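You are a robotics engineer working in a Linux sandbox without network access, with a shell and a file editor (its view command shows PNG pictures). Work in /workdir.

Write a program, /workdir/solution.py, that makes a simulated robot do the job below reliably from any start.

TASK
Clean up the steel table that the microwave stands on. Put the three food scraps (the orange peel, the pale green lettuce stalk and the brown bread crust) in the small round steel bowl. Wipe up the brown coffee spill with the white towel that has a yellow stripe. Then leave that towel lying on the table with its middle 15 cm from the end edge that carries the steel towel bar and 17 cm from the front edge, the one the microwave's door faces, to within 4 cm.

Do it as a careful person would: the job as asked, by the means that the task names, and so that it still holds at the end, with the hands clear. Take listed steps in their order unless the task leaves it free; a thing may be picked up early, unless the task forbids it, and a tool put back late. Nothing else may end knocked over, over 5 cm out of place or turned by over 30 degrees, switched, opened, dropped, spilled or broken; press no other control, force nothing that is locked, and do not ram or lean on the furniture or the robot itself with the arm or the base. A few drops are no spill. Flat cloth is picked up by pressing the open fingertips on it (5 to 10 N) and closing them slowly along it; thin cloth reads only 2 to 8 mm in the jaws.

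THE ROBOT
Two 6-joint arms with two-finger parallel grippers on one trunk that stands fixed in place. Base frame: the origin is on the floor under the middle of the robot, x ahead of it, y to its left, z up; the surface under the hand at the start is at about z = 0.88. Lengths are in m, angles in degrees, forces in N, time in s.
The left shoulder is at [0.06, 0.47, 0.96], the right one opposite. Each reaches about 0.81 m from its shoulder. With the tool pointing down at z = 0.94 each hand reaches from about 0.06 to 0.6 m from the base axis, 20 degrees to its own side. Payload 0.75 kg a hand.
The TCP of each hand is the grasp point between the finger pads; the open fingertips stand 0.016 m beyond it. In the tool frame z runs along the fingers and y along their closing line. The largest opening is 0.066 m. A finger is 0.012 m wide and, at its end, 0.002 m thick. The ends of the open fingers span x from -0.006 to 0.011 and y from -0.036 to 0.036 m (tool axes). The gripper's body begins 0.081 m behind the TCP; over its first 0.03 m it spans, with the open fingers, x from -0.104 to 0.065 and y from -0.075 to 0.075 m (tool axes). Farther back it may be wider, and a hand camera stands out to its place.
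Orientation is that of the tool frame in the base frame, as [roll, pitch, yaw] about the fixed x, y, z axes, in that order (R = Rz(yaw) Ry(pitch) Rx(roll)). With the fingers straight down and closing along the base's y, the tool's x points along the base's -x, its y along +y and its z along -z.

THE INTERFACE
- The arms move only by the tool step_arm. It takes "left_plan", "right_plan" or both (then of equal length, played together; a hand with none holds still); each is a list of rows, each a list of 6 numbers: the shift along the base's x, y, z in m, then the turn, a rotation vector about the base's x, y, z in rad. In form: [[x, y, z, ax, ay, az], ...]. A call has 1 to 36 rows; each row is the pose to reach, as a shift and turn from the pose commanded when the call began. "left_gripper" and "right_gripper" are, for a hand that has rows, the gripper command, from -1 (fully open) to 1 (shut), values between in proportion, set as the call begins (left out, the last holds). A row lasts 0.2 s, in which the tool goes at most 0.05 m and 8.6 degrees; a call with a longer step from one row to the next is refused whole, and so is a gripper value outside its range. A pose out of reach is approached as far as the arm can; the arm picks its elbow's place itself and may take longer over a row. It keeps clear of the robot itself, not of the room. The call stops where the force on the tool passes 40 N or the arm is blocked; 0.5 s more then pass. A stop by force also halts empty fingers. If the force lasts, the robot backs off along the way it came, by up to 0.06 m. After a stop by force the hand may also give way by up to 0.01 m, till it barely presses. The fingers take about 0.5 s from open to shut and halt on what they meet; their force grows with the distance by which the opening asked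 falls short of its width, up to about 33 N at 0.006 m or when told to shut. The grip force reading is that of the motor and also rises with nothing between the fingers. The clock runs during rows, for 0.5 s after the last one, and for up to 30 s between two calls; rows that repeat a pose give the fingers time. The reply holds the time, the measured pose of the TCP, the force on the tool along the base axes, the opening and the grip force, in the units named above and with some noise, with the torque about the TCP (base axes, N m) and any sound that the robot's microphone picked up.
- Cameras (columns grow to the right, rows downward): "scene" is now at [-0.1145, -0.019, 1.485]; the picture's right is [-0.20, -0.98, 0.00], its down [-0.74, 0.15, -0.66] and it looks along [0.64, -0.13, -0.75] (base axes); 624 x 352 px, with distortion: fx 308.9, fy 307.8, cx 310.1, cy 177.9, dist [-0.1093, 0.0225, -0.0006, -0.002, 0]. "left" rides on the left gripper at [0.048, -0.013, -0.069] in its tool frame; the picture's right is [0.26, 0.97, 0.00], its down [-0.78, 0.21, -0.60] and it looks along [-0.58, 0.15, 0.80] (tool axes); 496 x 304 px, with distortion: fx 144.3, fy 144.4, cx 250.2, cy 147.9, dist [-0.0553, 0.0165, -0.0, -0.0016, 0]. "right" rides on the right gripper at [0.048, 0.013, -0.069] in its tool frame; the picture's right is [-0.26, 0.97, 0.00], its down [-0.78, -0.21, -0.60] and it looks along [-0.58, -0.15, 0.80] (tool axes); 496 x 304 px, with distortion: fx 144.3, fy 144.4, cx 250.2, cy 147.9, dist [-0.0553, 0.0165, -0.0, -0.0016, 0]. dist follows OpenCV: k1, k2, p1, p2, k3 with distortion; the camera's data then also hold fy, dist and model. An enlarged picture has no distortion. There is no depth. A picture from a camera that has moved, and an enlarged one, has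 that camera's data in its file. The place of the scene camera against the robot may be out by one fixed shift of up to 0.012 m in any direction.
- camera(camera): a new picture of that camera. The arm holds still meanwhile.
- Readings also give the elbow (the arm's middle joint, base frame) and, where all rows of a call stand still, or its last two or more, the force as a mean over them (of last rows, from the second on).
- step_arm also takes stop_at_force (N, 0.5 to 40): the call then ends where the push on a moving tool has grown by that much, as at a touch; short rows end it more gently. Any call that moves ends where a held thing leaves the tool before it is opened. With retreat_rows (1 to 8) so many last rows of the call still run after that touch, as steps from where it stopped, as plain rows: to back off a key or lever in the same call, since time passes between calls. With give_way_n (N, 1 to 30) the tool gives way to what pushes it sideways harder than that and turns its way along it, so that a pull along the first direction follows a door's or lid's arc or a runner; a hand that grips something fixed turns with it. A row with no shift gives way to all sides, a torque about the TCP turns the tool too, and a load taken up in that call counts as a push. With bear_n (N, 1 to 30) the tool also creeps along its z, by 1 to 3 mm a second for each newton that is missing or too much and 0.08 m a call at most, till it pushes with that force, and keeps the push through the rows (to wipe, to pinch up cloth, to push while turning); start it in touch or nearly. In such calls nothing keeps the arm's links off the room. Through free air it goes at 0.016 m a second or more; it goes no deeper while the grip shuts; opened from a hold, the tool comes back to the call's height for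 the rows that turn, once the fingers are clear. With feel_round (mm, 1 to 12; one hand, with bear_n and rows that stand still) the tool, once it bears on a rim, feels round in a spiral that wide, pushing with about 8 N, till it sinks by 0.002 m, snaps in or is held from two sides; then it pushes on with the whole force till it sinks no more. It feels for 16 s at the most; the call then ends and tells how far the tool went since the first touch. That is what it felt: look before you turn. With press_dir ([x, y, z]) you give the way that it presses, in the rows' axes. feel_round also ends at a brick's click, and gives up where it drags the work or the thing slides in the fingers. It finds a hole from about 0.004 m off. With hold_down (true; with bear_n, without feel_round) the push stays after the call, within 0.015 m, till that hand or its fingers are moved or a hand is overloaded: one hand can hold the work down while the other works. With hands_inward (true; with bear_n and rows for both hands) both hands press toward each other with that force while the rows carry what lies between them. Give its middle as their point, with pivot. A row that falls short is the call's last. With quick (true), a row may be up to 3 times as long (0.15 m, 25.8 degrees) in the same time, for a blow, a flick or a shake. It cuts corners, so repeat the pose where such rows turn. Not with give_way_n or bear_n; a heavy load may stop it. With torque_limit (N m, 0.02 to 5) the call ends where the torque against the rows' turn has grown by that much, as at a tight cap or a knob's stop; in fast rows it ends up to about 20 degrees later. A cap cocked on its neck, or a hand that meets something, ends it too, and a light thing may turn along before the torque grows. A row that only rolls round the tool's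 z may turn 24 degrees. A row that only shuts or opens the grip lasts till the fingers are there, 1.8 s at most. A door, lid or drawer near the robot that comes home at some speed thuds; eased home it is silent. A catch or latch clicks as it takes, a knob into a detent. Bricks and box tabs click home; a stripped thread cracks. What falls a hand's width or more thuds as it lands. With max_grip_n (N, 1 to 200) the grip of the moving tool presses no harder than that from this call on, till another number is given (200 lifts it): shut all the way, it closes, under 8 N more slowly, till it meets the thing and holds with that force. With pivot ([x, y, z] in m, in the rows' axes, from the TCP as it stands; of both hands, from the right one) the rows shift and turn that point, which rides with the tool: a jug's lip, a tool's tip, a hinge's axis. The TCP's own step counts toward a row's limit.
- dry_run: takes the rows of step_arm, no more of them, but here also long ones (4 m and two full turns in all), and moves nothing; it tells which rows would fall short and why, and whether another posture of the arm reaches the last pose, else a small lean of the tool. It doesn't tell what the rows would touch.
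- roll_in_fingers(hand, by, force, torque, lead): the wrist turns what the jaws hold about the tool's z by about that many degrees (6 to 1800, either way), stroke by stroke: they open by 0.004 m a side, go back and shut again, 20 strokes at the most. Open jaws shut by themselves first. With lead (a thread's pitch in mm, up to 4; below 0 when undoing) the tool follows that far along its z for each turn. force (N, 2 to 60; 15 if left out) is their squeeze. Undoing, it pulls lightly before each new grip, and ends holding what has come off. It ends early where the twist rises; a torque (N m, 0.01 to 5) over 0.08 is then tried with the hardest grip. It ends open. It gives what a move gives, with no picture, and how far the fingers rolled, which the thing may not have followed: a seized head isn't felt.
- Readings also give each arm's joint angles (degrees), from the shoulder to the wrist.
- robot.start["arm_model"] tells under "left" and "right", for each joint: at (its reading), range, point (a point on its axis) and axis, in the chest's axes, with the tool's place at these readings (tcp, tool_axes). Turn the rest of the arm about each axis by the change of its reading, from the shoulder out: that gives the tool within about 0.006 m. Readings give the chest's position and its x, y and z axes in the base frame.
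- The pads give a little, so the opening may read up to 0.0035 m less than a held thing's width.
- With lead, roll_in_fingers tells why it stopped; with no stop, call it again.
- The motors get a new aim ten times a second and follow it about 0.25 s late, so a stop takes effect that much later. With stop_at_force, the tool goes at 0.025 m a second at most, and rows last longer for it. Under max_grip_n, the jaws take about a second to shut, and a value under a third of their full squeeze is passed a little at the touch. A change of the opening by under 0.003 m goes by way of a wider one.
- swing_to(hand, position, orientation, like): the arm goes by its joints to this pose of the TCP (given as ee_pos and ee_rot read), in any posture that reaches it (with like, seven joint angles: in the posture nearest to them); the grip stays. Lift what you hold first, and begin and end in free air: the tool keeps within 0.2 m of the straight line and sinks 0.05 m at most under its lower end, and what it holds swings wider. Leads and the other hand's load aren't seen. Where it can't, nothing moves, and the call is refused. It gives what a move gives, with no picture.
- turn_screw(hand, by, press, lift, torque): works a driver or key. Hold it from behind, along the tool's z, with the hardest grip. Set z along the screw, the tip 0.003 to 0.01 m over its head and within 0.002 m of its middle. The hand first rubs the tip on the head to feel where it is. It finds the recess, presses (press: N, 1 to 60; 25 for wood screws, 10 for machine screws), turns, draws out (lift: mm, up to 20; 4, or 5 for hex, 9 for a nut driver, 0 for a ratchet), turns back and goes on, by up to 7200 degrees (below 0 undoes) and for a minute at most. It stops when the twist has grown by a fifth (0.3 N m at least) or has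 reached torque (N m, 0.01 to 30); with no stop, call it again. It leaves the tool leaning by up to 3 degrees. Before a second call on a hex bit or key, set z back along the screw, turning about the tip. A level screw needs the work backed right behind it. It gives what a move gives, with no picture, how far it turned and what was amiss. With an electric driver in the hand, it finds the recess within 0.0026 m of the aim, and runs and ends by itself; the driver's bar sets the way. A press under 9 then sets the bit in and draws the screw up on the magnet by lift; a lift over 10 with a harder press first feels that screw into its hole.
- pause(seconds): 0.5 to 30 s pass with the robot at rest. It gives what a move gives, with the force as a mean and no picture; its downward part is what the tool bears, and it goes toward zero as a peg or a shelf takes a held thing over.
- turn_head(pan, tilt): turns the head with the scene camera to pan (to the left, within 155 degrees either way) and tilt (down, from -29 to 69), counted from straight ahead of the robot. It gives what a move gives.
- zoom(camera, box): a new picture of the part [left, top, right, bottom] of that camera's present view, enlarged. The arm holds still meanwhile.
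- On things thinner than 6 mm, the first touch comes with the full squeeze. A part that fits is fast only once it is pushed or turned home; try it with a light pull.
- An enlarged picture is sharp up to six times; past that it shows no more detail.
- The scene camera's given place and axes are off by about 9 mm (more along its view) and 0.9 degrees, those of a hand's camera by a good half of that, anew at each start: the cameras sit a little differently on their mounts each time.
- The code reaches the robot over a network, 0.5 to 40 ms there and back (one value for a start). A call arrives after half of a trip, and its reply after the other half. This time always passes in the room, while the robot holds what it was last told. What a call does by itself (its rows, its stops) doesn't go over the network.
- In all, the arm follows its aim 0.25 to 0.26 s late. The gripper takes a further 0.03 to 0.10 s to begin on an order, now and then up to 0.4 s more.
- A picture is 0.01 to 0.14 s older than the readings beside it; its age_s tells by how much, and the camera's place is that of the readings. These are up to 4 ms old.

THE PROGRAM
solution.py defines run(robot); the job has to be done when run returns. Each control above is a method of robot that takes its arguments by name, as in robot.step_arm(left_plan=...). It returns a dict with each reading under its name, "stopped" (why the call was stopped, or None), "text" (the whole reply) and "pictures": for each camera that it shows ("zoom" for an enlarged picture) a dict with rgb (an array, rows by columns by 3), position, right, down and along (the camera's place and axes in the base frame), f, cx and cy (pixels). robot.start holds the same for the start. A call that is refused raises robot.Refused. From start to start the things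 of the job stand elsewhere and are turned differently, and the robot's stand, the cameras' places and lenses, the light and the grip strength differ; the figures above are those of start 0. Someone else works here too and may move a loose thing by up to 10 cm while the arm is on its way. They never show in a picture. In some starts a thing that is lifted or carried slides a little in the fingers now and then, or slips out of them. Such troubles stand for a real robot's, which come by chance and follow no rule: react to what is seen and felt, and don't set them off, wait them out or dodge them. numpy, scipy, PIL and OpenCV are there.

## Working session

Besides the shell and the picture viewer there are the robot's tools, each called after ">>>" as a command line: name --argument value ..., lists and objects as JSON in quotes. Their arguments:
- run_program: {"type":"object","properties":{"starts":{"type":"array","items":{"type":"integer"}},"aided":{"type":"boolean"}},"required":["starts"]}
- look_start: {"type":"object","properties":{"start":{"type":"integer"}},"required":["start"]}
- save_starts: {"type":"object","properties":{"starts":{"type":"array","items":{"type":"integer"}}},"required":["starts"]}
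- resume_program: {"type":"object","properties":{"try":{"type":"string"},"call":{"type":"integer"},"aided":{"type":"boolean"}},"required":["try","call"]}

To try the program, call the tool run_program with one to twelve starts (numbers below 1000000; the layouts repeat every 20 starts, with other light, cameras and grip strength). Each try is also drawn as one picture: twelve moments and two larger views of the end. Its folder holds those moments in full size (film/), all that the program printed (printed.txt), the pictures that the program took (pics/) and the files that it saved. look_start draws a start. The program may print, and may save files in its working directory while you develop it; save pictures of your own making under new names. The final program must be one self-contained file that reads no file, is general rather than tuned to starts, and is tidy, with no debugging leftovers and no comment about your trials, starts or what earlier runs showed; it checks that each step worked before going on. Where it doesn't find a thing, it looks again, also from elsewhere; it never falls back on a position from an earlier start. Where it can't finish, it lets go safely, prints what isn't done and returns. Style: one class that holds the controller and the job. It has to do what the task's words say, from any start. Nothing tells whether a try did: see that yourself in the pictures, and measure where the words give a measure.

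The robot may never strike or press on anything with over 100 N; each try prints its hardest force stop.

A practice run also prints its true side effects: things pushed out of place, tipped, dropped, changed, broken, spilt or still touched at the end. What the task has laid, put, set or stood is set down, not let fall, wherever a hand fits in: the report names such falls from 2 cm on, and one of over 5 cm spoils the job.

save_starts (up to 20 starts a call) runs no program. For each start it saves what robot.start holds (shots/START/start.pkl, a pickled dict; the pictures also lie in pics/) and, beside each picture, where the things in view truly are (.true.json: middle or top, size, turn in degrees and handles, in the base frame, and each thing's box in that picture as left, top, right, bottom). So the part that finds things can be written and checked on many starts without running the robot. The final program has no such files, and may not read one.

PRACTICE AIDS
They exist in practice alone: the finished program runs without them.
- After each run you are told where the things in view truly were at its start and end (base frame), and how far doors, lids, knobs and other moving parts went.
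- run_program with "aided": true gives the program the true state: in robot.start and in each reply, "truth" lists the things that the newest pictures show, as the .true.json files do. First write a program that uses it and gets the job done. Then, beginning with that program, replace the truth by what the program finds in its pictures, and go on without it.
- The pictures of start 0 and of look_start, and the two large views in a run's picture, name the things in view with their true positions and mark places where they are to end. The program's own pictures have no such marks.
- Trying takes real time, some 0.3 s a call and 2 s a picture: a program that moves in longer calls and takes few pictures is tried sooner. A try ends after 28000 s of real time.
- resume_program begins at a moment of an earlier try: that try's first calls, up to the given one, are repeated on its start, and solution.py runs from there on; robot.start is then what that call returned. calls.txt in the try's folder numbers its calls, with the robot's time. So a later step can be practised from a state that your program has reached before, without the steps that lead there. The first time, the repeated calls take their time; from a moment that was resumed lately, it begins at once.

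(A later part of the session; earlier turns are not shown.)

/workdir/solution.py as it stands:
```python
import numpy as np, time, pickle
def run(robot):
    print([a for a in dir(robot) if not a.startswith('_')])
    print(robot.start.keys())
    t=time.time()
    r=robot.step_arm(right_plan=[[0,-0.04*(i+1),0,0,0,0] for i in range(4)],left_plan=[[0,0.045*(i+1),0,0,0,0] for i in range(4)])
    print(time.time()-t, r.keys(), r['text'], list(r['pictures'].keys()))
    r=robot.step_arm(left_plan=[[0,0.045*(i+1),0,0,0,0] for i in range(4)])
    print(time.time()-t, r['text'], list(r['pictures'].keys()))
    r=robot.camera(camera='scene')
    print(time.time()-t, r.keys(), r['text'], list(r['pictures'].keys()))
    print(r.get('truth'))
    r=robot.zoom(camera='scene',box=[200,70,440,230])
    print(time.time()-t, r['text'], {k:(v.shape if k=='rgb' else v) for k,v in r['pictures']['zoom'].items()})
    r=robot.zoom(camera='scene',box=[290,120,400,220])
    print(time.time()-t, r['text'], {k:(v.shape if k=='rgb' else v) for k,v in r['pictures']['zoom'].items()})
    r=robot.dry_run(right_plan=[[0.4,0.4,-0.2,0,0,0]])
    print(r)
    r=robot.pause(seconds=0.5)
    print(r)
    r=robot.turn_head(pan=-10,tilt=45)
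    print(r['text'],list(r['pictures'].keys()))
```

View /workdir/view/a.png

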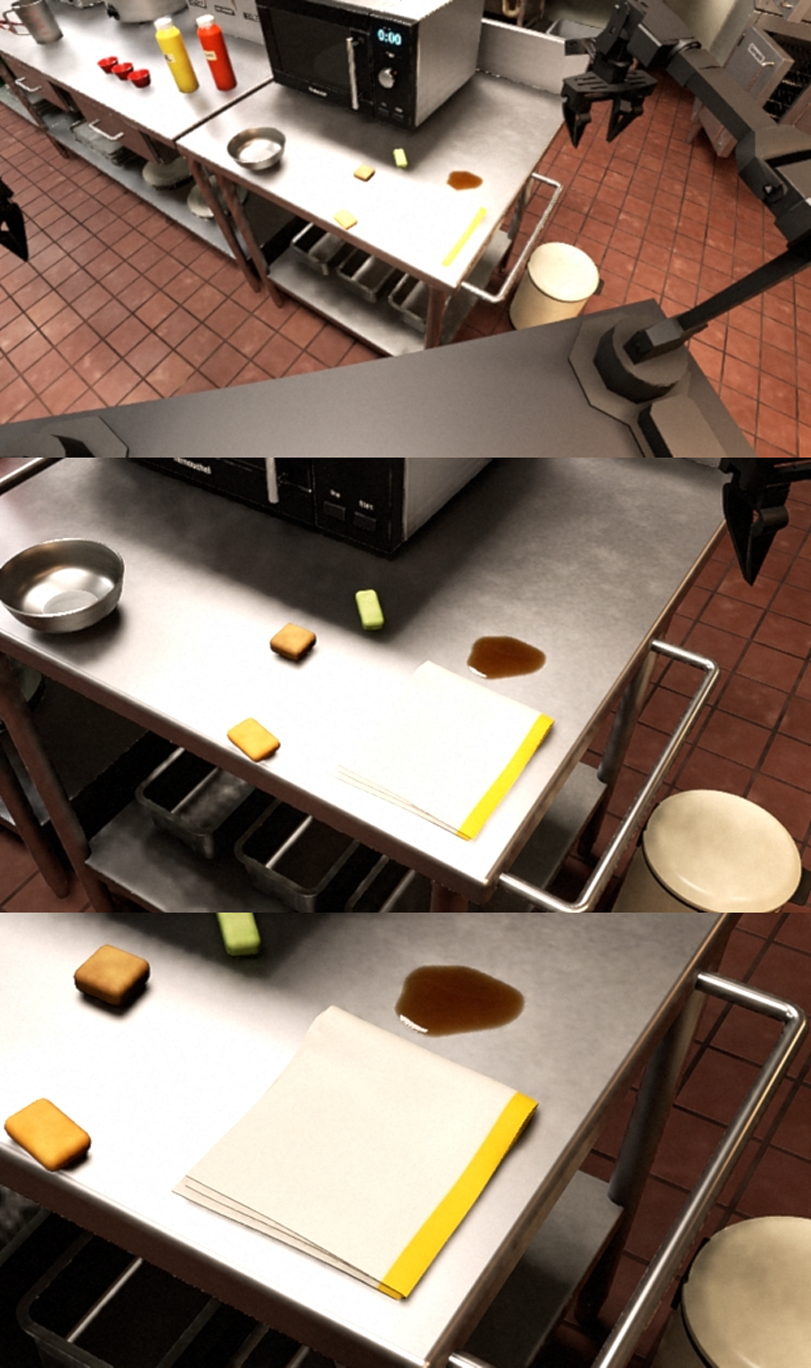

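```bash
cd /workdir; cat > dev/base.py <<'E'
import numpy as np, cv2, pickle, time
from scipy.spatial.transform import Rotation as Rot
np.set_printoptions(precision=4,suppress=True,linewidth=160)
def ori(head,tilt=0,side=0):
    """tool leaning so that the tips point along heading by tilt"""
    return (Rot.from_euler('z',head,degrees=True)*Rot.from_euler('y',-tilt,degrees=True)*Rot.from_euler('x',side,degrees=True)).as_matrix()@np.diag([-1.,1,-1])
class B:
    def __init__(s,robot):
        s.robot=robot; s.r=robot.start; s.log=[]
    def pos(s,h): return np.array(s.r[h+'_ee_pos'])
    def rot(s,h): return Rot.from_euler('xyz',s.r[h+'_ee_rot'],degrees=True).as_matrix()
    def show(s,h,tag=''):
        r=s.r
        print(tag,'t',r['t'],r[h+'_ee_pos'],r[h+'_ee_rot'],'F',r[h+'_contact_force'],r.get(h+'_mean force',''),'w',r[h+'_grip_width'],r[h+'_grip_force'],r[h+'_joint angles'],'STOP '+str(r['stopped']) if r['stopped'] else '')
        extra=[l for l in r['text'].split('\n') if not l.startswith(('t:','left_','right_','chest','head pan','left joints','right joints'))]
        if extra: print('     ',extra)
    def go(s,h,p,R=None,step=0.04,grip=None,hold=0,**kw):
        d=np.array(p)-s.pos(h)
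        a=np.zeros(3) if R is None else Rot.from_matrix(R@s.rot(h).T).as_rotvec()
        n=int(max(1,np.ceil(np.linalg.norm(d)/step),np.ceil(np.degrees(np.linalg.norm(a))/7)))
        rows=[list(np.r_[d,a]*(i+1)/n) for i in range(n)]
        rows+=[rows[-1]]*hold
        return s.rows(h,rows,grip,**kw)
    def rows(s,h,rows,grip=None,**kw):
        kw[h+'_plan']=[[float(x) for x in r] for r in rows]
        if grip is not None: kw[h+'_gripper']=grip
        s.r=s.robot.step_arm(**kw)
        return s.r
    def cam(s,c):
        r=s.robot.camera(camera=c); s.truth={t['name']:t for t in r.get('truth',[])}
        return r['pictures'][c]
    def project(s,pic,P):
        d=np.atleast_2d(P)-pic['position']
        x=d@pic['right']/(d@pic['along']); y=d@pic['down']/(d@pic['along'])
        if 'dist' in pic:
            k1,k2,p1,p2,_=pic['dist']; r2=x*x+y*y; k=1+k1*r2+k2*r2*r2
            x,y=x*k+2*p1*x*y+p2*(r2+2*x*x),y*k+p1*(r2+2*y*y)+2*p2*x*y
        return np.c_[pic['f']*x+pic['cx'],pic.get('fy',pic['f'])*y+pic['cy']]
    def zoom_at(s,P,half):
        pic=s.cam('scene') if not hasattr(s,'scene') else s.scene
        s.scene=pic
        u,v=s.project(pic,np.array(P))[0]
        box=[int(max(0,u-half)),int(max(0,v-half*.56)),int(min(624,u+half)),int(min(352,v+half*.56))]
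        r=s.robot.zoom(camera='scene',box=box); s.truth={t['name']:t for t in r.get('truth',[])}
        return r['pictures']['zoom']
E
cat dev/base.py > solution.py; cat >> solution.py <<'E'
def run(robot):
    b=B(robot); h='right'
    b.r=robot.turn_head(pan=-25,tilt=40)
    P=[0.30,-0.15,1.10]
    for head,tilt in [(0,0),(90,0),(160,0),(90,45)]:
        b.go(h,P,ori(head,tilt)); b.show(h)
        b.zoom_at(b.pos(h)-0.08*b.rot(h)[:,2],130)
    b.go(h,P,ori(0,0))
    for name,c,yaw in [('bread',[0.454,-0.224],2),('orange',[0.319,-0.229],33),('lettuce',[0.451,-0.113],46)]:
        tilt=0 if name!='lettuce' else 25
        for z in (0.98,0.93):
            b.go(h,c+[z],ori(yaw,tilt)); b.show(h,name)
            b.go(h,c+[z],ori(yaw,tilt)); b.show(h,name)
            b.cam(h)
        b.go(h,c+[0.885],step=0.005,stop_at_force=6); b.show(h,'touch')
        b.cam(h); b.zoom_at(c+[0.89],55)
        b.r=robot.pause(seconds=0.5); b.show(h,'pause')
        b.go(h,c+[0.98]); b.show(h,'up')
E
```

```text
(no output)
```

>>> run_program --starts '[2]' --aided true

```text
start 2: the program ran to its end; ended at 40 s after 44 calls; force stops 0; side effects: none; picture: runs/004_start2/film.png
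truly, at the start (base frame, m): orange peel middle [0.319, -0.229, 0.887], turned 33.0 degrees; soup bowl middle [0.287, 0.044, 0.906], turned 95.0 degrees; lettuce stalk middle [0.451, -0.113, 0.888], turned 46.0 degrees; bread crust middle [0.454, -0.224, 0.889], turned -178.0 degrees; yellow-striped bar towel middle [0.348, -0.397, 0.884], its own corners [[0.26, -0.323, 0.881], [0.259, -0.33, 0.883], [0.265, -0.33, 0.884], [0.27, -0.326, 0.885]], 26% lying open; oil bottle lid middle [0.43, 0.53, 1.083], turned -90.0 degrees; hot sauce bottle lid middle [0.5, 0.43, 1.083], turned -90.0 degrees; oil bottle middle [0.43, 0.53, 0.984], turned -90.0 degrees; hot sauce bottle middle [0.5, 0.43, 0.984], turned -90.0 degrees; dip cup middle [0.37, 0.7, 0.898], turned -90.0 degrees; microwave time dial middle [0.563, -0.139, 1.037], turned to 0.0 degrees (shut 0.0, open 330.0); microwave start button middle [0.572, -0.161, 0.929], slid to -0.0 (shut 0.0, open 0.002); dip cup middle [0.37, 0.8, 0.898], turned -90.0 degrees; microwave stop button middle [0.572, -0.117, 0.929], slid to -0.0 (shut 0.0, open 0.002)
truly, at the end (base frame, m): orange peel middle [0.319, -0.229, 0.887], turned 33.0 degrees; soup bowl middle [0.287, 0.044, 0.906], turned 95.0 degrees; lettuce stalk middle [0.451, -0.113, 0.888], turned 46.0 degrees; bread crust middle [0.454, -0.224, 0.889], turned -178.0 degrees; yellow-striped bar towel middle [0.348, -0.397, 0.884], its own corners [[0.26, -0.323, 0.881], [0.259, -0.33, 0.883], [0.265, -0.33, 0.884], [0.27, -0.326, 0.885]], 26% lying open; microwave start button middle [0.572, -0.161, 0.929], slid to -0.0 (shut 0.0, open 0.002); microwave time dial middle [0.563, -0.139, 1.037], turned to 0.0 degrees (shut 0.0, open 330.0); oil bottle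 lid middle [0.43, 0.53, 1.083], turned -90.0 degrees; hot sauce bottle lid middle [0.5, 0.43, 1.083], turned -90.0 degrees; oil bottle middle [0.43, 0.53, 0.984], turned -90.0 degrees; microwave door middle [0.588, 0.106, 1.031], turned to 0.0 degrees (shut 0.0, open 100.0); hot sauce bottle middle [0.5, 0.43, 0.984], turned -90.0 degrees; dip cup middle [0.37, 0.7, 0.898], turned -90.0 degrees; microwave turntable middle [0.769, 0.097, 0.928], turned to 0.0 degrees (shut 0.0, open 90.0); dip cup middle [0.37, 0.8, 0.898], turned -90.0 degrees
truly, parts that move: microwave time dial turns from 0 (shut) to 330 (open) degrees: 0 at the start, 0 to 0 on the way, 0 at the end; microwave start button slides from 0 (shut) to 2 (open) mm: -0 at the start, -0 to -0 on the way, -0 at the end; microwave stop button slides from 0 (shut) to 2 (open) mm: -0 at the start, -0 to -0 on the way, -0 at the end; microwave door turns from 0 (shut) to 100 (open) degrees: 0 at the start, 0 to 0 on the way, 0 at the end; microwave turntable turns from 0 (shut) to 90 (open) degrees: 0 at the start, 0 to 0 on the way, 0 at the end
 9.4] 
orange t 26.0 [0.3174, -0.2287, 0.9835] [179.5, 0.3, -146.4] F [9.0, 7.0, 2.8]  w 0.066 0.0 [42.9, 0.3, 0.0, 104.4, 0.4, 74.9, 9.2] 
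orange t 27.0 [0.3173, -0.2301, 0.9375] [179.9, 1.1, -146.9] F [2.0, -0.4, 5.1]  w 0.066 0.1 [43.1, 2.6, 0.0, 110.9, -0.1, 65.4, 9.9] 
orange t 27.7 [0.3181, -0.2298, 0.9284] [-179.8, 0.2, -146.9] F [-1.6, -2.0, 4.7]  w 0.066 0.1 [43.1, 4.0, 0.0, 111.1, -0.2, 64.9, 10.0] 
touch t 30.0 [0.3184, -0.2289, 0.8975] [-179.8, -0.3, -146.7] F [-7.8, -6.9, -2.7]  w 0.066 0.1 [43.1, 7.2, 0.0, 113.4, -0.2, 59.7, 9.8] STOP stopped in row 9 (right hand): the force on the tool changed by as much as was asked; the commanded pose now lies on the row's line, as far along as the tool got
      ["stopped in row 9 (right hand): the force on the tool changed by as much as was asked; the commanded pose now lies on the row's line, as far along as the tool got"]
pause t 31.1 [0.3185, -0.2289, 0.8975] [-179.8, -0.3, -146.7] F [-0.4, -0.2, 0.4] [-2.08, -1.99, -0.41] w 0.066 0.1 [43.1, 7.2, 0.0, 113.4, -0.2, 59.7, 9.8] 
up t 32.2 [0.3186, -0.2292, 0.9694] [-179.5, -1.7, -146.8] F [0.7, 0.4, -8.6]  w 0.066 0.0 [43.0, 2.6, 0.0, 104.5, -0.2, 74.8, 9.8] 
lettuce t 33.7 [0.4482, -0.1134, 0.988] [179.6, 25.5, -134.3] F [-11.6, -9.4, -1.7]  w 0.066 0.0 [41.8, 17.6, 0.0, 83.8, 2.6, 53.3, -5.1] 
lettuce t 34.4 [0.4525, -0.1123, 0.9807] [179.7, 25.5, -134.2] F [-11.4, -9.3, -2.6]  w 0.066 0.0 [41.5, 18.7, 0.0, 83.7, 2.8, 52.3, -5.6] 
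lettuce t 35.3 [0.4534, -0.1124, 0.9344] [179.9, 25.5, -134.3] F [1.6, 1.4, 5.8]  w 0.066 0.0 [41.6, 21.2, 0.0, 88.9, 2.7, 44.4, -5.7] 
lettuce t 36.0 [0.4517, -0.1131, 0.9299] [-179.7, 25.2, -133.8] F [2.4, 1.1, 5.4]  w 0.066 0.1 [41.7, 21.4, 0.0, 89.5, 2.3, 44.0, -5.8] 
touch t 38.4 [0.4501, -0.1146, 0.8981] [-179.7, 24.8, -133.7] F [-7.3, -6.3, -1.6]  w 0.066 0.0 [41.7, 23.6, 0.0, 92.4, 2.5, 39.3, -6.1] STOP stopped in row 9 (right hand): the force on the tool changed by as much as was asked; the commanded pose now lies on the row's line, as far along as the tool got
      ["stopped in row 9 (right hand): the force on the tool changed by as much as was asked; the commanded pose now lies on the row's line, as far along as the tool got"]
pause t 39.4 [0.4492, -0.1151, 0.8979] [-179.8, 24.5, -133.7] F [-4.9, -5.2, -2.7] [-5.95, -5.01, -2.19] w 0.066 0.2 [41.7, 23.6, 0.0, 92.4, 2.6, 39.7, -6.2] 
up t 40.5 [0.4518, -0.1128, 0.9633] [-179.8, 22.7, -133.5] F [1.0, 0.4, -7.8]  w 0.066 0.1 [41.7, 20.7, 0.0, 83.2, 2.0, 53.5, -5.7]
```

```bash
cd /workdir; cut -c1-220 runs/004_start2/printed.txt | head -12; ls runs/004_start2/pics/*.png; cat > dev/grid.py <<'E'
import sys,cv2,numpy as np,os
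def grid(files,cols,scale=1,out='view/a.png'):
    ims=[cv2.imread(f) if isinstance(f,str) else f for f in files]
    H=max(i.shape[0] for i in ims); W=max(i.shape[1] for i in ims)
    rows=(len(ims)+cols-1)//cols
    G=np.zeros((rows*H,cols*W,3),np.uint8)
    for k,(i,f) in enumerate(zip(ims,files)):
        y,x=k//cols*H,k%cols*W
        G[y:y+i.shape[0],x:x+i.shape[1]]=i
        if isinstance(f,str): cv2.putText(G,os.path.basename(f)[:-4],(x+3,y+14),0,0.5,(0,255,0),1)
    if scale!=1: G=cv2.resize(G,None,fx=scale,fy=scale,interpolation=cv2.INTER_AREA if scale<1 else cv2.INTER_CUBIC)
    cv2.imwrite(out,G)
if __name__=='__main__':
    grid(sys.argv[4:],int(sys.argv[2]),float(sys.argv[3]),sys.argv[1])
E
python3 dev/grid.py view/a.png 2 1.1 $(ls runs/004_start2/pics/*zoom.png); python3 dev/grid.py view/b.png 3 1 $(ls runs/004_start2/pics/*right.png | tail -9)
```

```text
 t 2.9 [0.2976, -0.1539, 1.0992] [-179.3, -0.3, -179.9] F [-7.8, -11.3, -6.5]  w 0.066 0.0 [53.2, 8.3, 0.0, 72.0, -0.2, 100.4, 52.9] 
 t 6.0 [0.3008, -0.1478, 1.099] [178.8, 0.3, -90.4] F [-9.1, -12.5, -9.9]  w 0.066 0.1 [52.7, 9.6, 0.0, 70.2, 1.1, 100.7, -36.8] 
 t 8.8 [0.3017, -0.1487, 1.0991] [179.4, 1.0, -20.0] F [1.1, 1.2, 2.1]  w 0.066 0.1 [52.7, 9.8, 0.0, 69.9, 0.7, 101.1, -107.3] 
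 t 11.7 [0.3008, -0.1485, 1.0942] [179.5, 42.9, -89.9] F [10.3, 8.0, 4.6]  w 0.066 0.0 [37.4, -10.0, 0.0, 104.8, 38.2, 62.3, -64.3] 
bread t 16.9 [0.4492, -0.2243, 0.9793] [-179.7, -0.8, -178.6] F [-13.4, -7.6, -2.7]  w 0.066 0.0 [32.2, 21.6, 0.0, 75.7, 0.2, 83.6, 30.7] 
bread t 17.6 [0.4545, -0.2233, 0.9793] [179.9, -0.2, -178.0] F [-12.0, -6.0, -1.4]  w 0.066 0.0 [31.9, 22.1, 0.0, 74.9, 0.2, 83.2, 29.9] 
bread t 18.6 [0.457, -0.2238, 0.9359] [179.5, 0.4, -178.0] F [1.8, 1.6, 5.4]  w 0.066 0.0 [31.7, 23.6, 0.0, 80.9, 0.2, 74.8, 29.6] 
bread t 19.3 [0.4553, -0.2254, 0.9289] [179.9, 0.4, -178.0] F [3.6, 0.8, 6.5]  w 0.066 0.1 [31.8, 23.7, 0.0, 82.2, -0.1, 73.8, 29.8] 
touch t 21.6 [0.4546, -0.2244, 0.8969] [179.9, 0.5, -178.0] F [-4.4, -3.2, -4.0]  w 0.066 0.0 [32.0, 25.6, 0.0, 85.5, -0.2, 68.4, 30.0] STOP stopped in row 9 (right hand): the force on the tool changed by as much as was 
      ["stopped in row 9 (right hand): the force on the tool changed by as much as was asked; the commanded pose now lies on the row's line, as far along as the tool got"]
pause t 22.6 [0.4524, -0.226, 0.8977] [-179.6, -0.3, -178.0] F [-11.2, -6.9, -2.8] [-10.16, -7.14, -2.84] w 0.066 0.0 [32.0, 25.6, 0.0, 85.3, -0.2, 69.5, 30.1] 
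up t 23.7 [0.4557, -0.2223, 0.9651] [-178.7, -1.7, -178.0] F [-0.2, 0.0, -7.0]  w 0.066 0.0 [32.2, 24.2, 0.0, 74.3, -0.2, 83.6, 30.1] 
runs/004_start2/pics/000_left.png
runs/004_start2/pics/000_right.png
runs/004_start2/pics/000_scene.png
runs/004_start2/pics/003_scene.png
runs/004_start2/pics/004_zoom.png
runs/004_start2/pics/006_zoom.png
runs/004_start2/pics/009_zoom.png
runs/004_start2/pics/011_zoom.png
runs/004_start2/pics/016_right.png
runs/004_start2/pics/019_right.png
runs/004_start2/pics/022_right.png
runs/004_start2/pics/023_zoom.png
runs/004_start2/pics/028_right.png
runs/004_start2/pics/032_right.png
runs/004_start2/pics/034_right.png
runs/004_start2/pics/035_zoom.png
runs/004_start2/pics/041_right.png
runs/004_start2/pics/044_right.png
runs/004_start2/pics/047_right.png
runs/004_start2/pics/048_zoom.png
```

View /workdir/view/a.png

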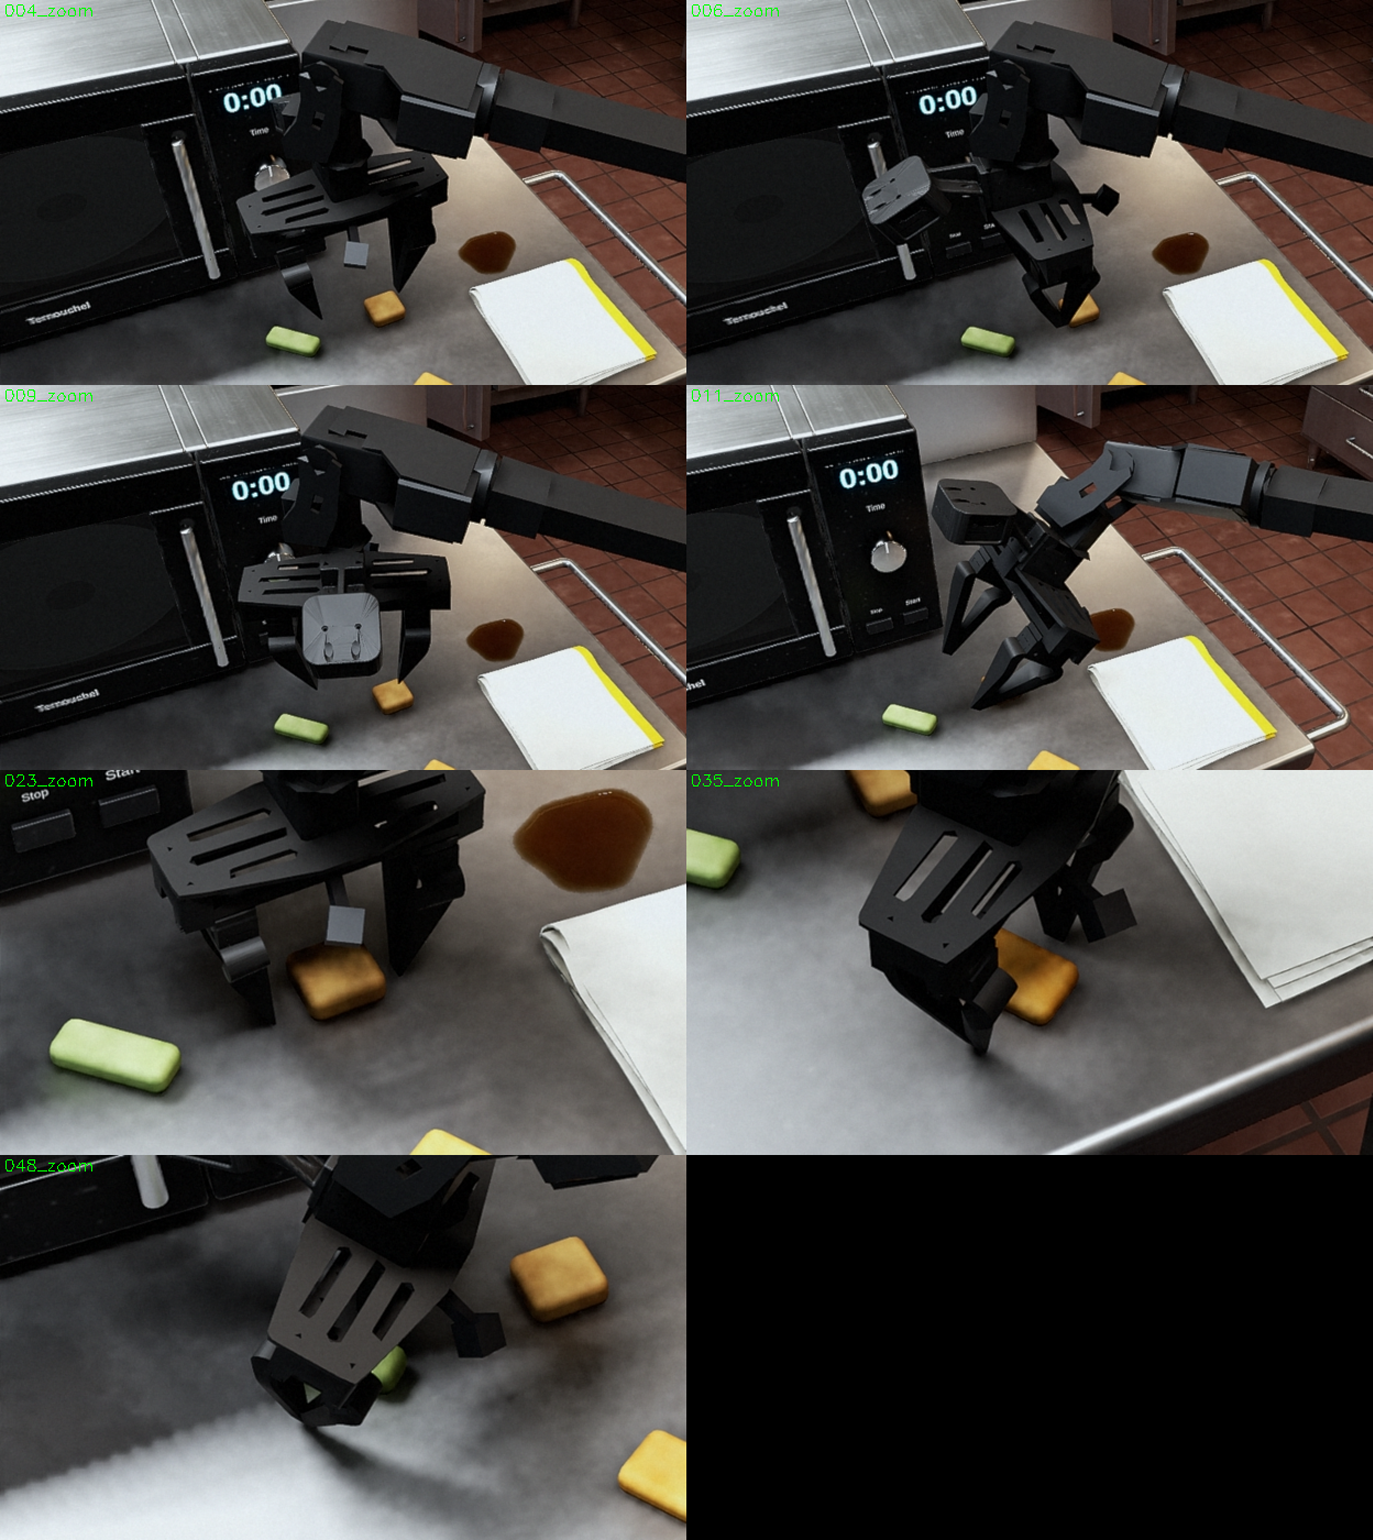

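View /workdir/view/b.png

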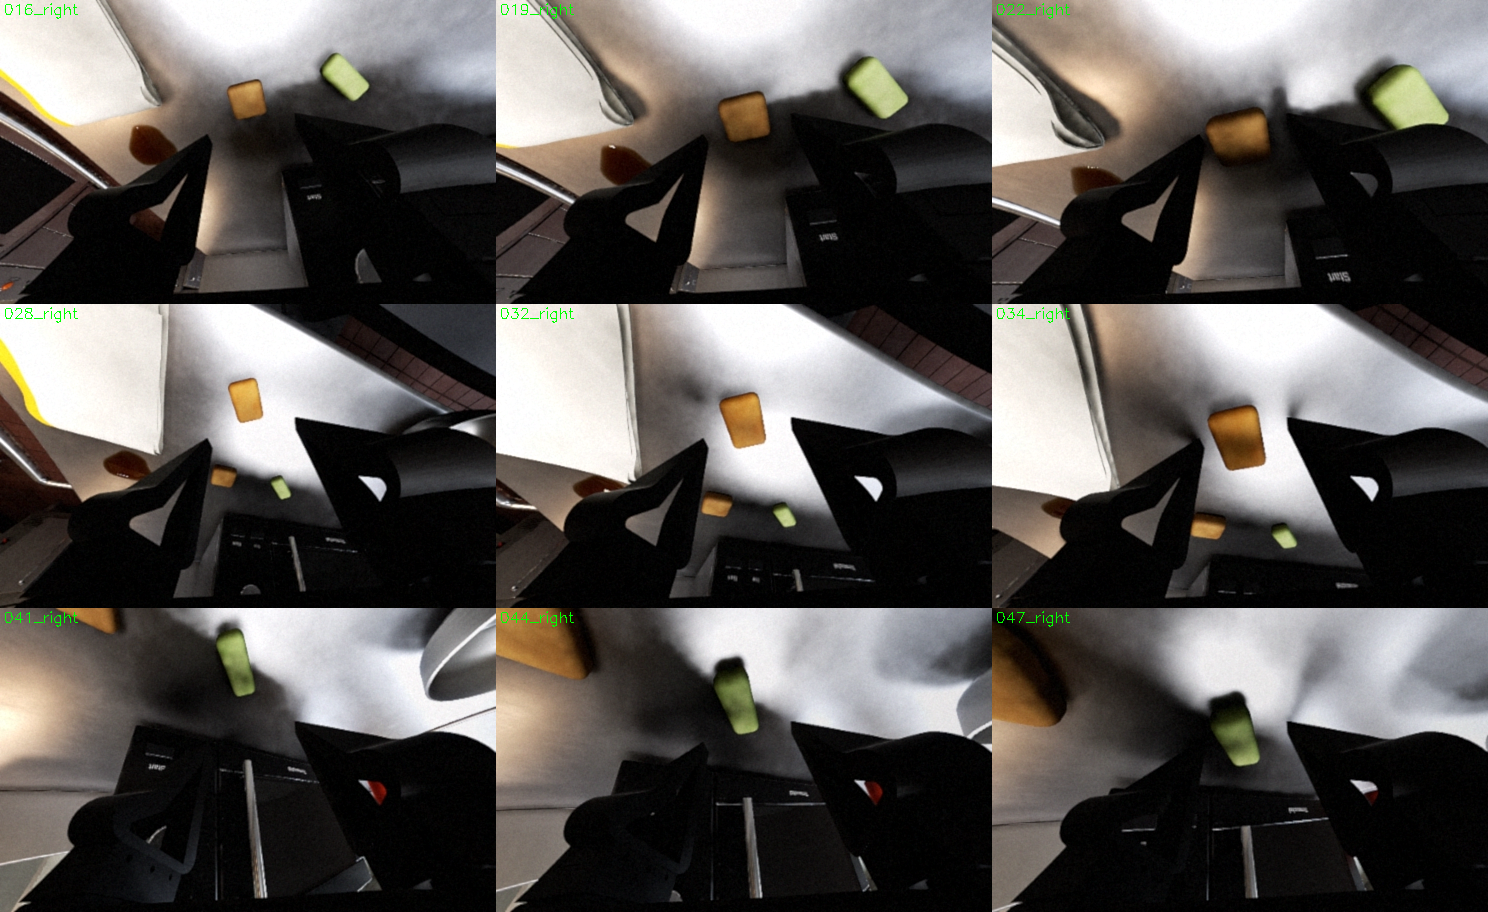

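```bash
cd /workdir; cat >> dev/base.py <<'E'
    def ground(s,pic,uv,z=0.88):
        uv=np.atleast_2d(uv).astype(float)
        K=np.array([[pic['f'],0,pic['cx']],[0,pic.get('fy',pic['f']),pic['cy']],[0,0,1]])
        n=cv2.undistortPoints(uv[:,None],K,np.array(pic.get('dist',np.zeros(5)),float))[:,0]
        d=n[:,:1]*pic['right']+n[:,1:]*pic['down']+pic['along']
        return pic['position']+d*((z-pic['position'][2])/d[:,2:])
    def towel(s):
        t=s.truth.get('yellow-striped bar towel')
        print('   towel',t and (t['centre'],t['corners'],t['top_z'],t['lies_open']))
E
cat dev/base.py > solution.py; cat >> solution.py <<'E'
def run(robot):
    b=B(robot); h='right'; t0=time.time()
    b.r=robot.turn_head(pan=-30,tilt=45)
    Z=[0.42,-0.39,0.9]
    b.zoom_at(Z,70); b.towel()
    c=[0.36,-0.397]
    b.go(h,c+[0.95],ori(0,0)); b.show(h)
    b.go(h,c+[0.92],ori(0,0)); b.show(h)
    b.cam(h)
    b.go(h,c+[0.885],step=0.005,stop_at_force=5); b.show(h,'touch')
    b.rows(h,[[0]*6]*5,bear_n=7); b.show(h,'bear')
    b.zoom_at(Z,70); b.towel()
    for g in (-0.5,0,0.5,1):
        b.rows(h,[[0]*6]*3,grip=g,bear_n=7); b.show(h,'close')
    b.cam(h); b.zoom_at(Z,70); b.towel(); print(time.time()-t0)
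    b.rows(h,[[0.01*(i+1),0,0,0,0,0] for i in range(14)],bear_n=5); b.show(h,'wipe')
    b.cam(h); b.zoom_at(Z,70); b.towel(); print(time.time()-t0)
    b.rows(h,[[-0.01*(i+1),0,0,0,0,0] for i in range(14)],bear_n=5); b.show(h,'wipe')
    b.cam(h); b.zoom_at(Z,70); b.towel(); print(time.time()-t0)
    b.go(h,b.pos(h)+[0,0,0.06],step=0.02); b.show(h,'lift')
    b.cam(h); b.zoom_at(Z,70); b.towel(); print(time.time()-t0)
E
```

```text
(no output)
```

>>> run_program --starts '[2]' --aided true

```text
start 2: the program ran to its end; ended at 23 s after 24 calls; force stops 0; side effects: cook towel is still touched; picture: runs/005_start2/film.png
truly, at the start (base frame, m): orange peel middle [0.319, -0.229, 0.887], turned 33.0 degrees; soup bowl middle [0.287, 0.044, 0.906], turned 95.0 degrees; lettuce stalk middle [0.451, -0.113, 0.888], turned 46.0 degrees; bread crust middle [0.454, -0.224, 0.889], turned -178.0 degrees; yellow-striped bar towel middle [0.348, -0.397, 0.884], its own corners [[0.26, -0.323, 0.881], [0.259, -0.33, 0.883], [0.265, -0.33, 0.884], [0.27, -0.326, 0.885]], 26% lying open; oil bottle lid middle [0.43, 0.53, 1.083], turned -90.0 degrees; hot sauce bottle lid middle [0.5, 0.43, 1.083], turned -90.0 degrees; oil bottle middle [0.43, 0.53, 0.984], turned -90.0 degrees; hot sauce bottle middle [0.5, 0.43, 0.984], turned -90.0 degrees; dip cup middle [0.37, 0.7, 0.898], turned -90.0 degrees; microwave time dial middle [0.563, -0.139, 1.037], turned to 0.0 degrees (shut 0.0, open 330.0); microwave start button middle [0.572, -0.161, 0.929], slid to -0.0 (shut 0.0, open 0.002); dip cup middle [0.37, 0.8, 0.898], turned -90.0 degrees; microwave stop button middle [0.572, -0.117, 0.929], slid to -0.0 (shut 0.0, open 0.002)
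truly, at the end (base frame, m): orange peel middle [0.319, -0.229, 0.887], turned 33.0 degrees; soup bowl middle [0.287, 0.044, 0.906], turned 95.0 degrees; lettuce stalk middle [0.451, -0.113, 0.888], turned 46.0 degrees; bread crust middle [0.454, -0.224, 0.889], turned -178.0 degrees; yellow-striped bar towel middle [0.348, -0.396, 0.909], its own corners [[0.269, -0.326, 0.881], [0.261, -0.384, 0.882], [0.266, -0.373, 0.888], [0.271, -0.362, 0.892]], 22% lying open; microwave table top [0.618, -0.09, 0.88], turned -90.0 degrees; oil bottle lid middle [0.43, 0.53, 1.083], turned -90.0 degrees; hot sauce bottle lid middle [0.5, 0.43, 1.083], turned -90.0 degrees; oil bottle middle [0.43, 0.53, 0.984], turned -90.0 degrees; hot sauce bottle middle [0.5, 0.43, 0.984], turned -90.0 degrees; microwave start button middle [0.572, -0.161, 0.929], slid to -0.0 (shut 0.0, open 0.002); microwave time dial middle [0.563, -0.139, 1.037], turned to 0.0 degrees (shut 0.0, open 330.0); microwave stop button middle [0.572, -0.117, 0.929], slid to -0.0 (shut 0.0, open 0.002); dip cup middle [0.37, 0.7, 0.898], turned -90.0 degrees; dip cup middle [0.37, 0.8, 0.898], turned -90.0 degrees
truly, parts that move: microwave time dial turns from 0 (shut) to 330 (open) degrees: 0 at the start, 0 to 0 on the way, 0 at the end; microwave start button slides from 0 (shut) to 2 (open) mm: -0 at the start, -0 to -0 on the way, -0 at the end; microwave stop button slides from 0 (shut) to 2 (open) mm: -0 at the start, -0 to -0 on the way, -0 at the end
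(right hand): the force on the tool changed by as much as was asked; the commanded pose now lies on the row's line, as far along as the tool got
      ["stopped in row 6 (right hand): the force on the tool changed by as much as was asked; the commanded pose now lies on the row's line, as far along as the tool got"]
bear t 7.3 [0.363, -0.3972, 0.9002] [179.6, 0.9, -179.9] F [0.9, -0.6, 13.6] [1.29, 0.24, 10.67] w 0.066 0.0 [13.4, -0.8, 0.0, 123.3, 0.2, 56.6, 13.1] 
   towel ([0.35, -0.396, 0.884], [[0.441, -0.475, 0.881], [0.441, -0.328, 0.887], [0.262, -0.322, 0.881], [0.267, -0.475, 0.883]], 0.903, 0.27)
close t 9.5 [0.3628, -0.3966, 0.9004] [179.6, 0.9, 179.9] F [-1.7, -0.7, 10.1] [0.0, 0.45, 11.43] w 0.0496 1.7 [13.5, -0.9, 0.0, 123.3, 0.2, 56.7, 13.4] 
close t 10.7 [0.3633, -0.3964, 0.9008] [179.7, 1.0, 179.9] F [-3.7, -1.6, 0.3] [-0.23, 0.0, 13.87] w 0.0359 0.0 [13.6, -0.9, 0.0, 123.2, 0.1, 56.7, 13.6] STOP stopped in row 3 (right hand): the held thing left the tool; the commanded pose is now the measured one
      ['stopped in row 3 (right hand): the held thing left the tool; the commanded pose is now the measured one']
close t 12.9 [0.3669, -0.3954, 0.9001] [179.3, 2.2, 179.9] F [5.8, 1.7, 13.8] [3.99, 1.31, 14.5] w 0.017 2.5 [13.6, -0.9, 0.0, 123.4, 0.1, 55.2, 13.6] 
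close t 14.9 [0.3669, -0.3949, 0.9003] [179.3, 2.3, 180.0] F [0.1, 0.7, 11.6] [0.98, 0.84, 13.23] w 0.0083 24.2 [13.6, -0.9, 0.0, 123.4, 0.2, 55.2, 13.4] 
   towel ([0.353, -0.39, 0.888], [[0.437, -0.329, 0.883], [0.272, -0.323, 0.881], [0.269, -0.446, 0.882], [0.424, -0.458, 0.891]], 0.917, 0.21)
45.620269536972046
wipe t 18.2 [0.5037, -0.3944, 0.9] [179.3, 2.3, 180.0] F [-14.5, -0.5, 9.2]  w 0.0082 23.6 [9.5, 21.6, 0.0, 91.4, 0.4, 64.7, 9.3] 
   towel ([0.489, -0.39, 0.888], [[0.567, -0.327, 0.881], [0.408, -0.323, 0.881], [0.405, -0.446, 0.882], [0.56, -0.458, 0.889]], 0.918, 0.21)
59.09777855873108
wipe t 21.5 [0.3702, -0.3967, 0.9001] [179.2, 2.2, 179.8] F [13.8, 0.1, 10.6]  w 0.0082 24.1 [13.2, -0.5, 0.0, 122.9, 0.3, 55.3, 13.1] 
   towel ([0.357, -0.392, 0.888], [[0.443, -0.333, 0.881], [0.276, -0.324, 0.881], [0.272, -0.448, 0.881], [0.428, -0.459, 0.893]], 0.916, 0.21)
71.806880235672
lift t 22.7 [0.362, -0.3973, 0.9455] [179.8, -0.2, 179.9] F [1.9, 0.0, -8.5]  w 0.0082 23.9 [13.4, -4.6, 0.0, 117.8, 0.3, 66.9, 13.3] 
   towel ([0.348, -0.396, 0.909], [[0.43, -0.333, 0.897], [0.269, -0.326, 0.881], [0.266, -0.451, 0.881], [0.417, -0.461, 0.914]], 0.959, 0.22)
76.64410305023193
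```

```bash
cd /workdir; python3 dev/grid.py view/a.png 2 1 $(ls runs/005_start2/pics/*zoom.png); python3 dev/grid.py view/b.png 3 0.8 $(ls runs/005_start2/pics/*right.png | tail -5); head -5 runs/005_start2/printed.txt | cut -c1-200
```

```text
   towel ([0.348, -0.397, 0.884], [[0.44, -0.475, 0.881], [0.439, -0.328, 0.887], [0.26, -0.323, 0.881], [0.265, -0.477, 0.883]], 0.903, 0.26)
 t 3.4 [0.3573, -0.3971, 0.9556] [179.9, 0.1, -179.9] F [2.0, 0.9, 6.4]  w 0.066 0.0 [13.7, -6.2, 0.0, 117.7, 0.1, 68.4, 13.5] 
 t 4.1 [0.3606, -0.398, 0.919] [179.9, 0.2, -179.9] F [1.2, 2.5, 5.2]  w 0.066 0.0 [13.5, -2.7, 0.0, 121.4, 0.1, 61.2, 13.3] 
touch t 5.8 [0.3618, -0.3976, 0.9008] [179.7, 0.5, -180.0] F [1.4, 0.1, -0.4]  w 0.066 0.1 [13.4, -0.8, 0.0, 123.2, 0.2, 57.2, 13.2] STOP stopped in row 6 (right hand): the force on the tool changed b
      ["stopped in row 6 (right hand): the force on the tool changed by as much as was asked; the commanded pose now lies on the row's line, as far along as the tool got"]
```

View /workdir/view/a.png

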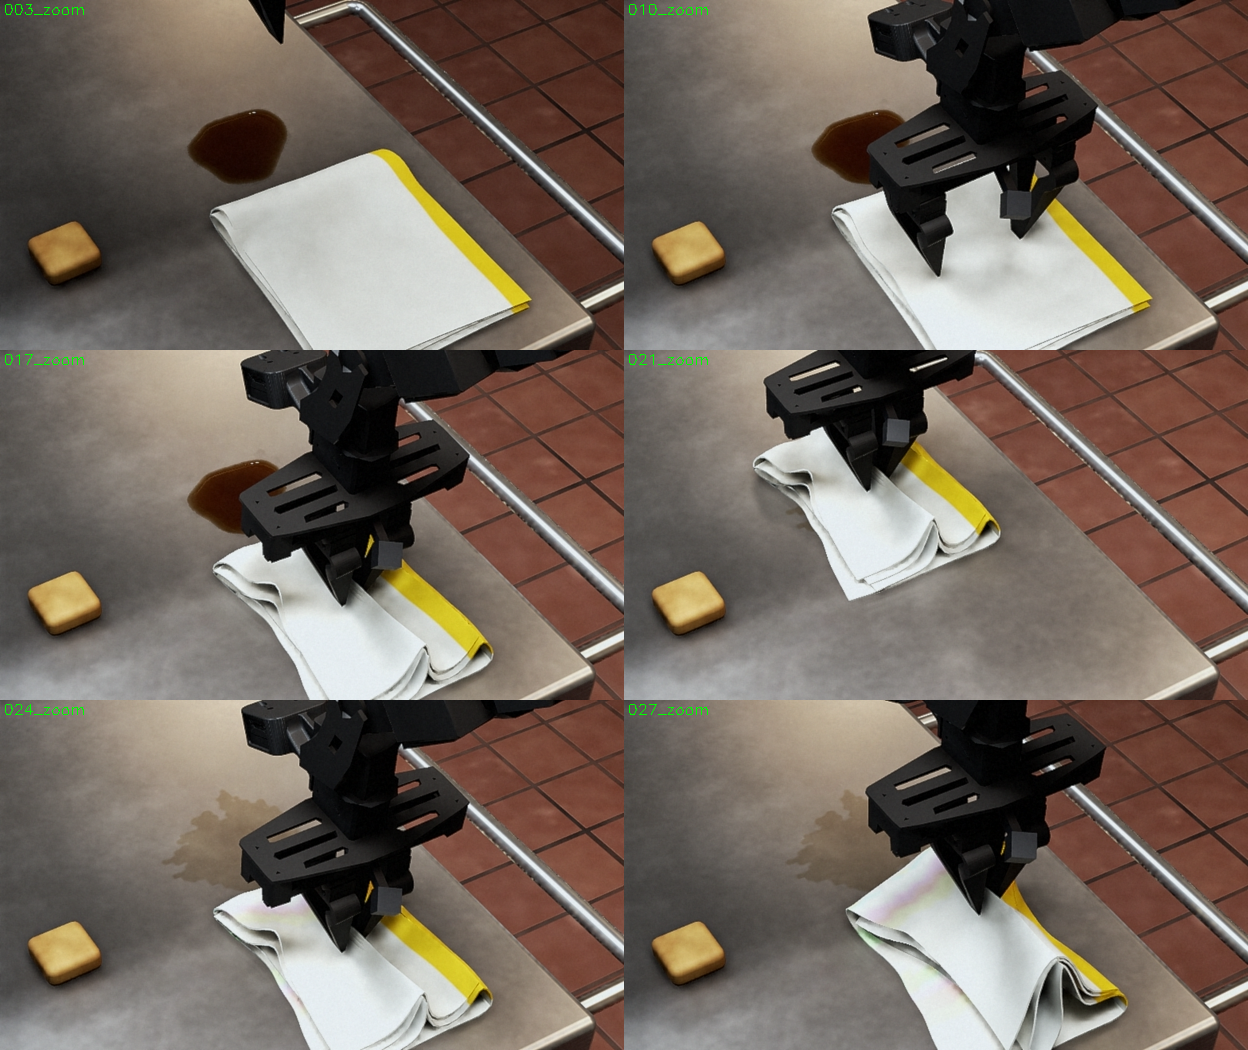

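View /workdir/view/b.png

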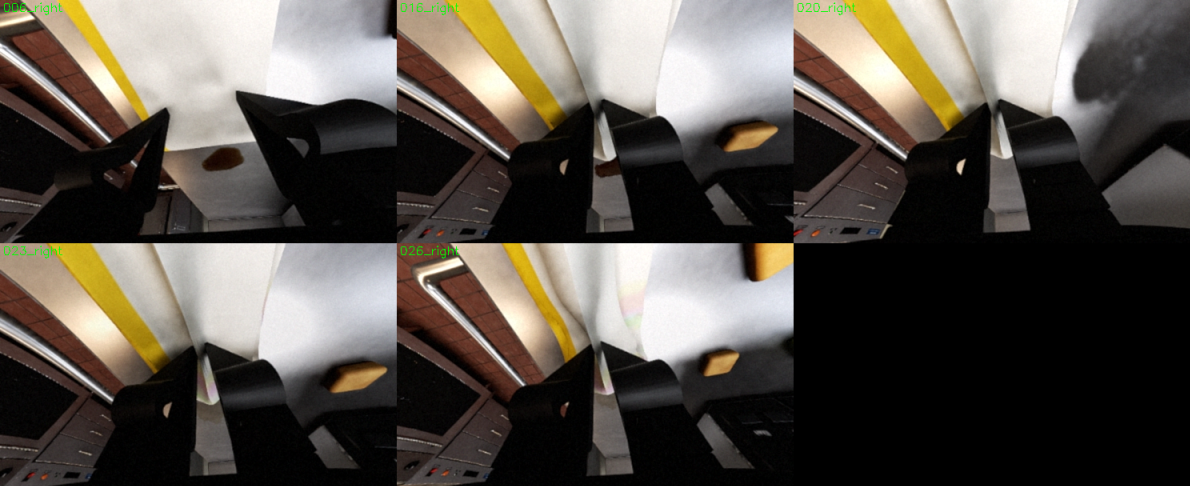

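```bash
cd /workdir; cat runs/005_start2/calls.txt | tr '\n' ';'; cat dev/base.py > solution.py; cat >> solution.py <<'E'
def run(robot):
    b=B(robot); h='right'; t0=time.time()
    Z=[0.5,-0.39,0.88]
    def slide(pts,f=5,step=0.015):
        p0=b.pos(h)[:2]; cur=p0.copy(); rows=[]
        for p in pts:
            p=np.array(p); n=int(np.ceil(np.linalg.norm(p-cur)/step))
            rows+=[list(cur+(p-cur)*(i+1)/n-p0)+[0,0,0,0] for i in range(n)]; cur=p
        b.rows(h,rows,bear_n=f); b.show(h,'slide')
    slide([[0.36,-0.31]]); b.zoom_at(Z,55); b.towel()
    for k in range(4):
        slide([[0.45,-0.39],[0.58,-0.39]])
        slide([[0.45,-0.39],[0.36,-0.31]])
        b.zoom_at(Z,55); b.towel(); print(time.time()-t0)
E
```

```text
1 1.4 s turn_head;2 1.4 s camera;3 1.4 s zoom;4 3.4 s step_arm;5 4.1 s step_arm;6 4.1 s camera;7 5.8 s step_arm;8 7.3 s step_arm;9 7.3 s zoom;10 9.5 s step_arm;11 10.7 s step_arm;12 12.9 s step_arm;13 14.9 s step_arm;14 14.9 s camera;15 14.9 s zoom;16 18.2 s step_arm;17 18.2 s camera;18 18.2 s zoom;19 21.5 s step_arm;20 21.5 s camera;21 21.6 s zoom;22 22.7 s step_arm;23 22.7 s camera;24 22.7 s zoom;
```

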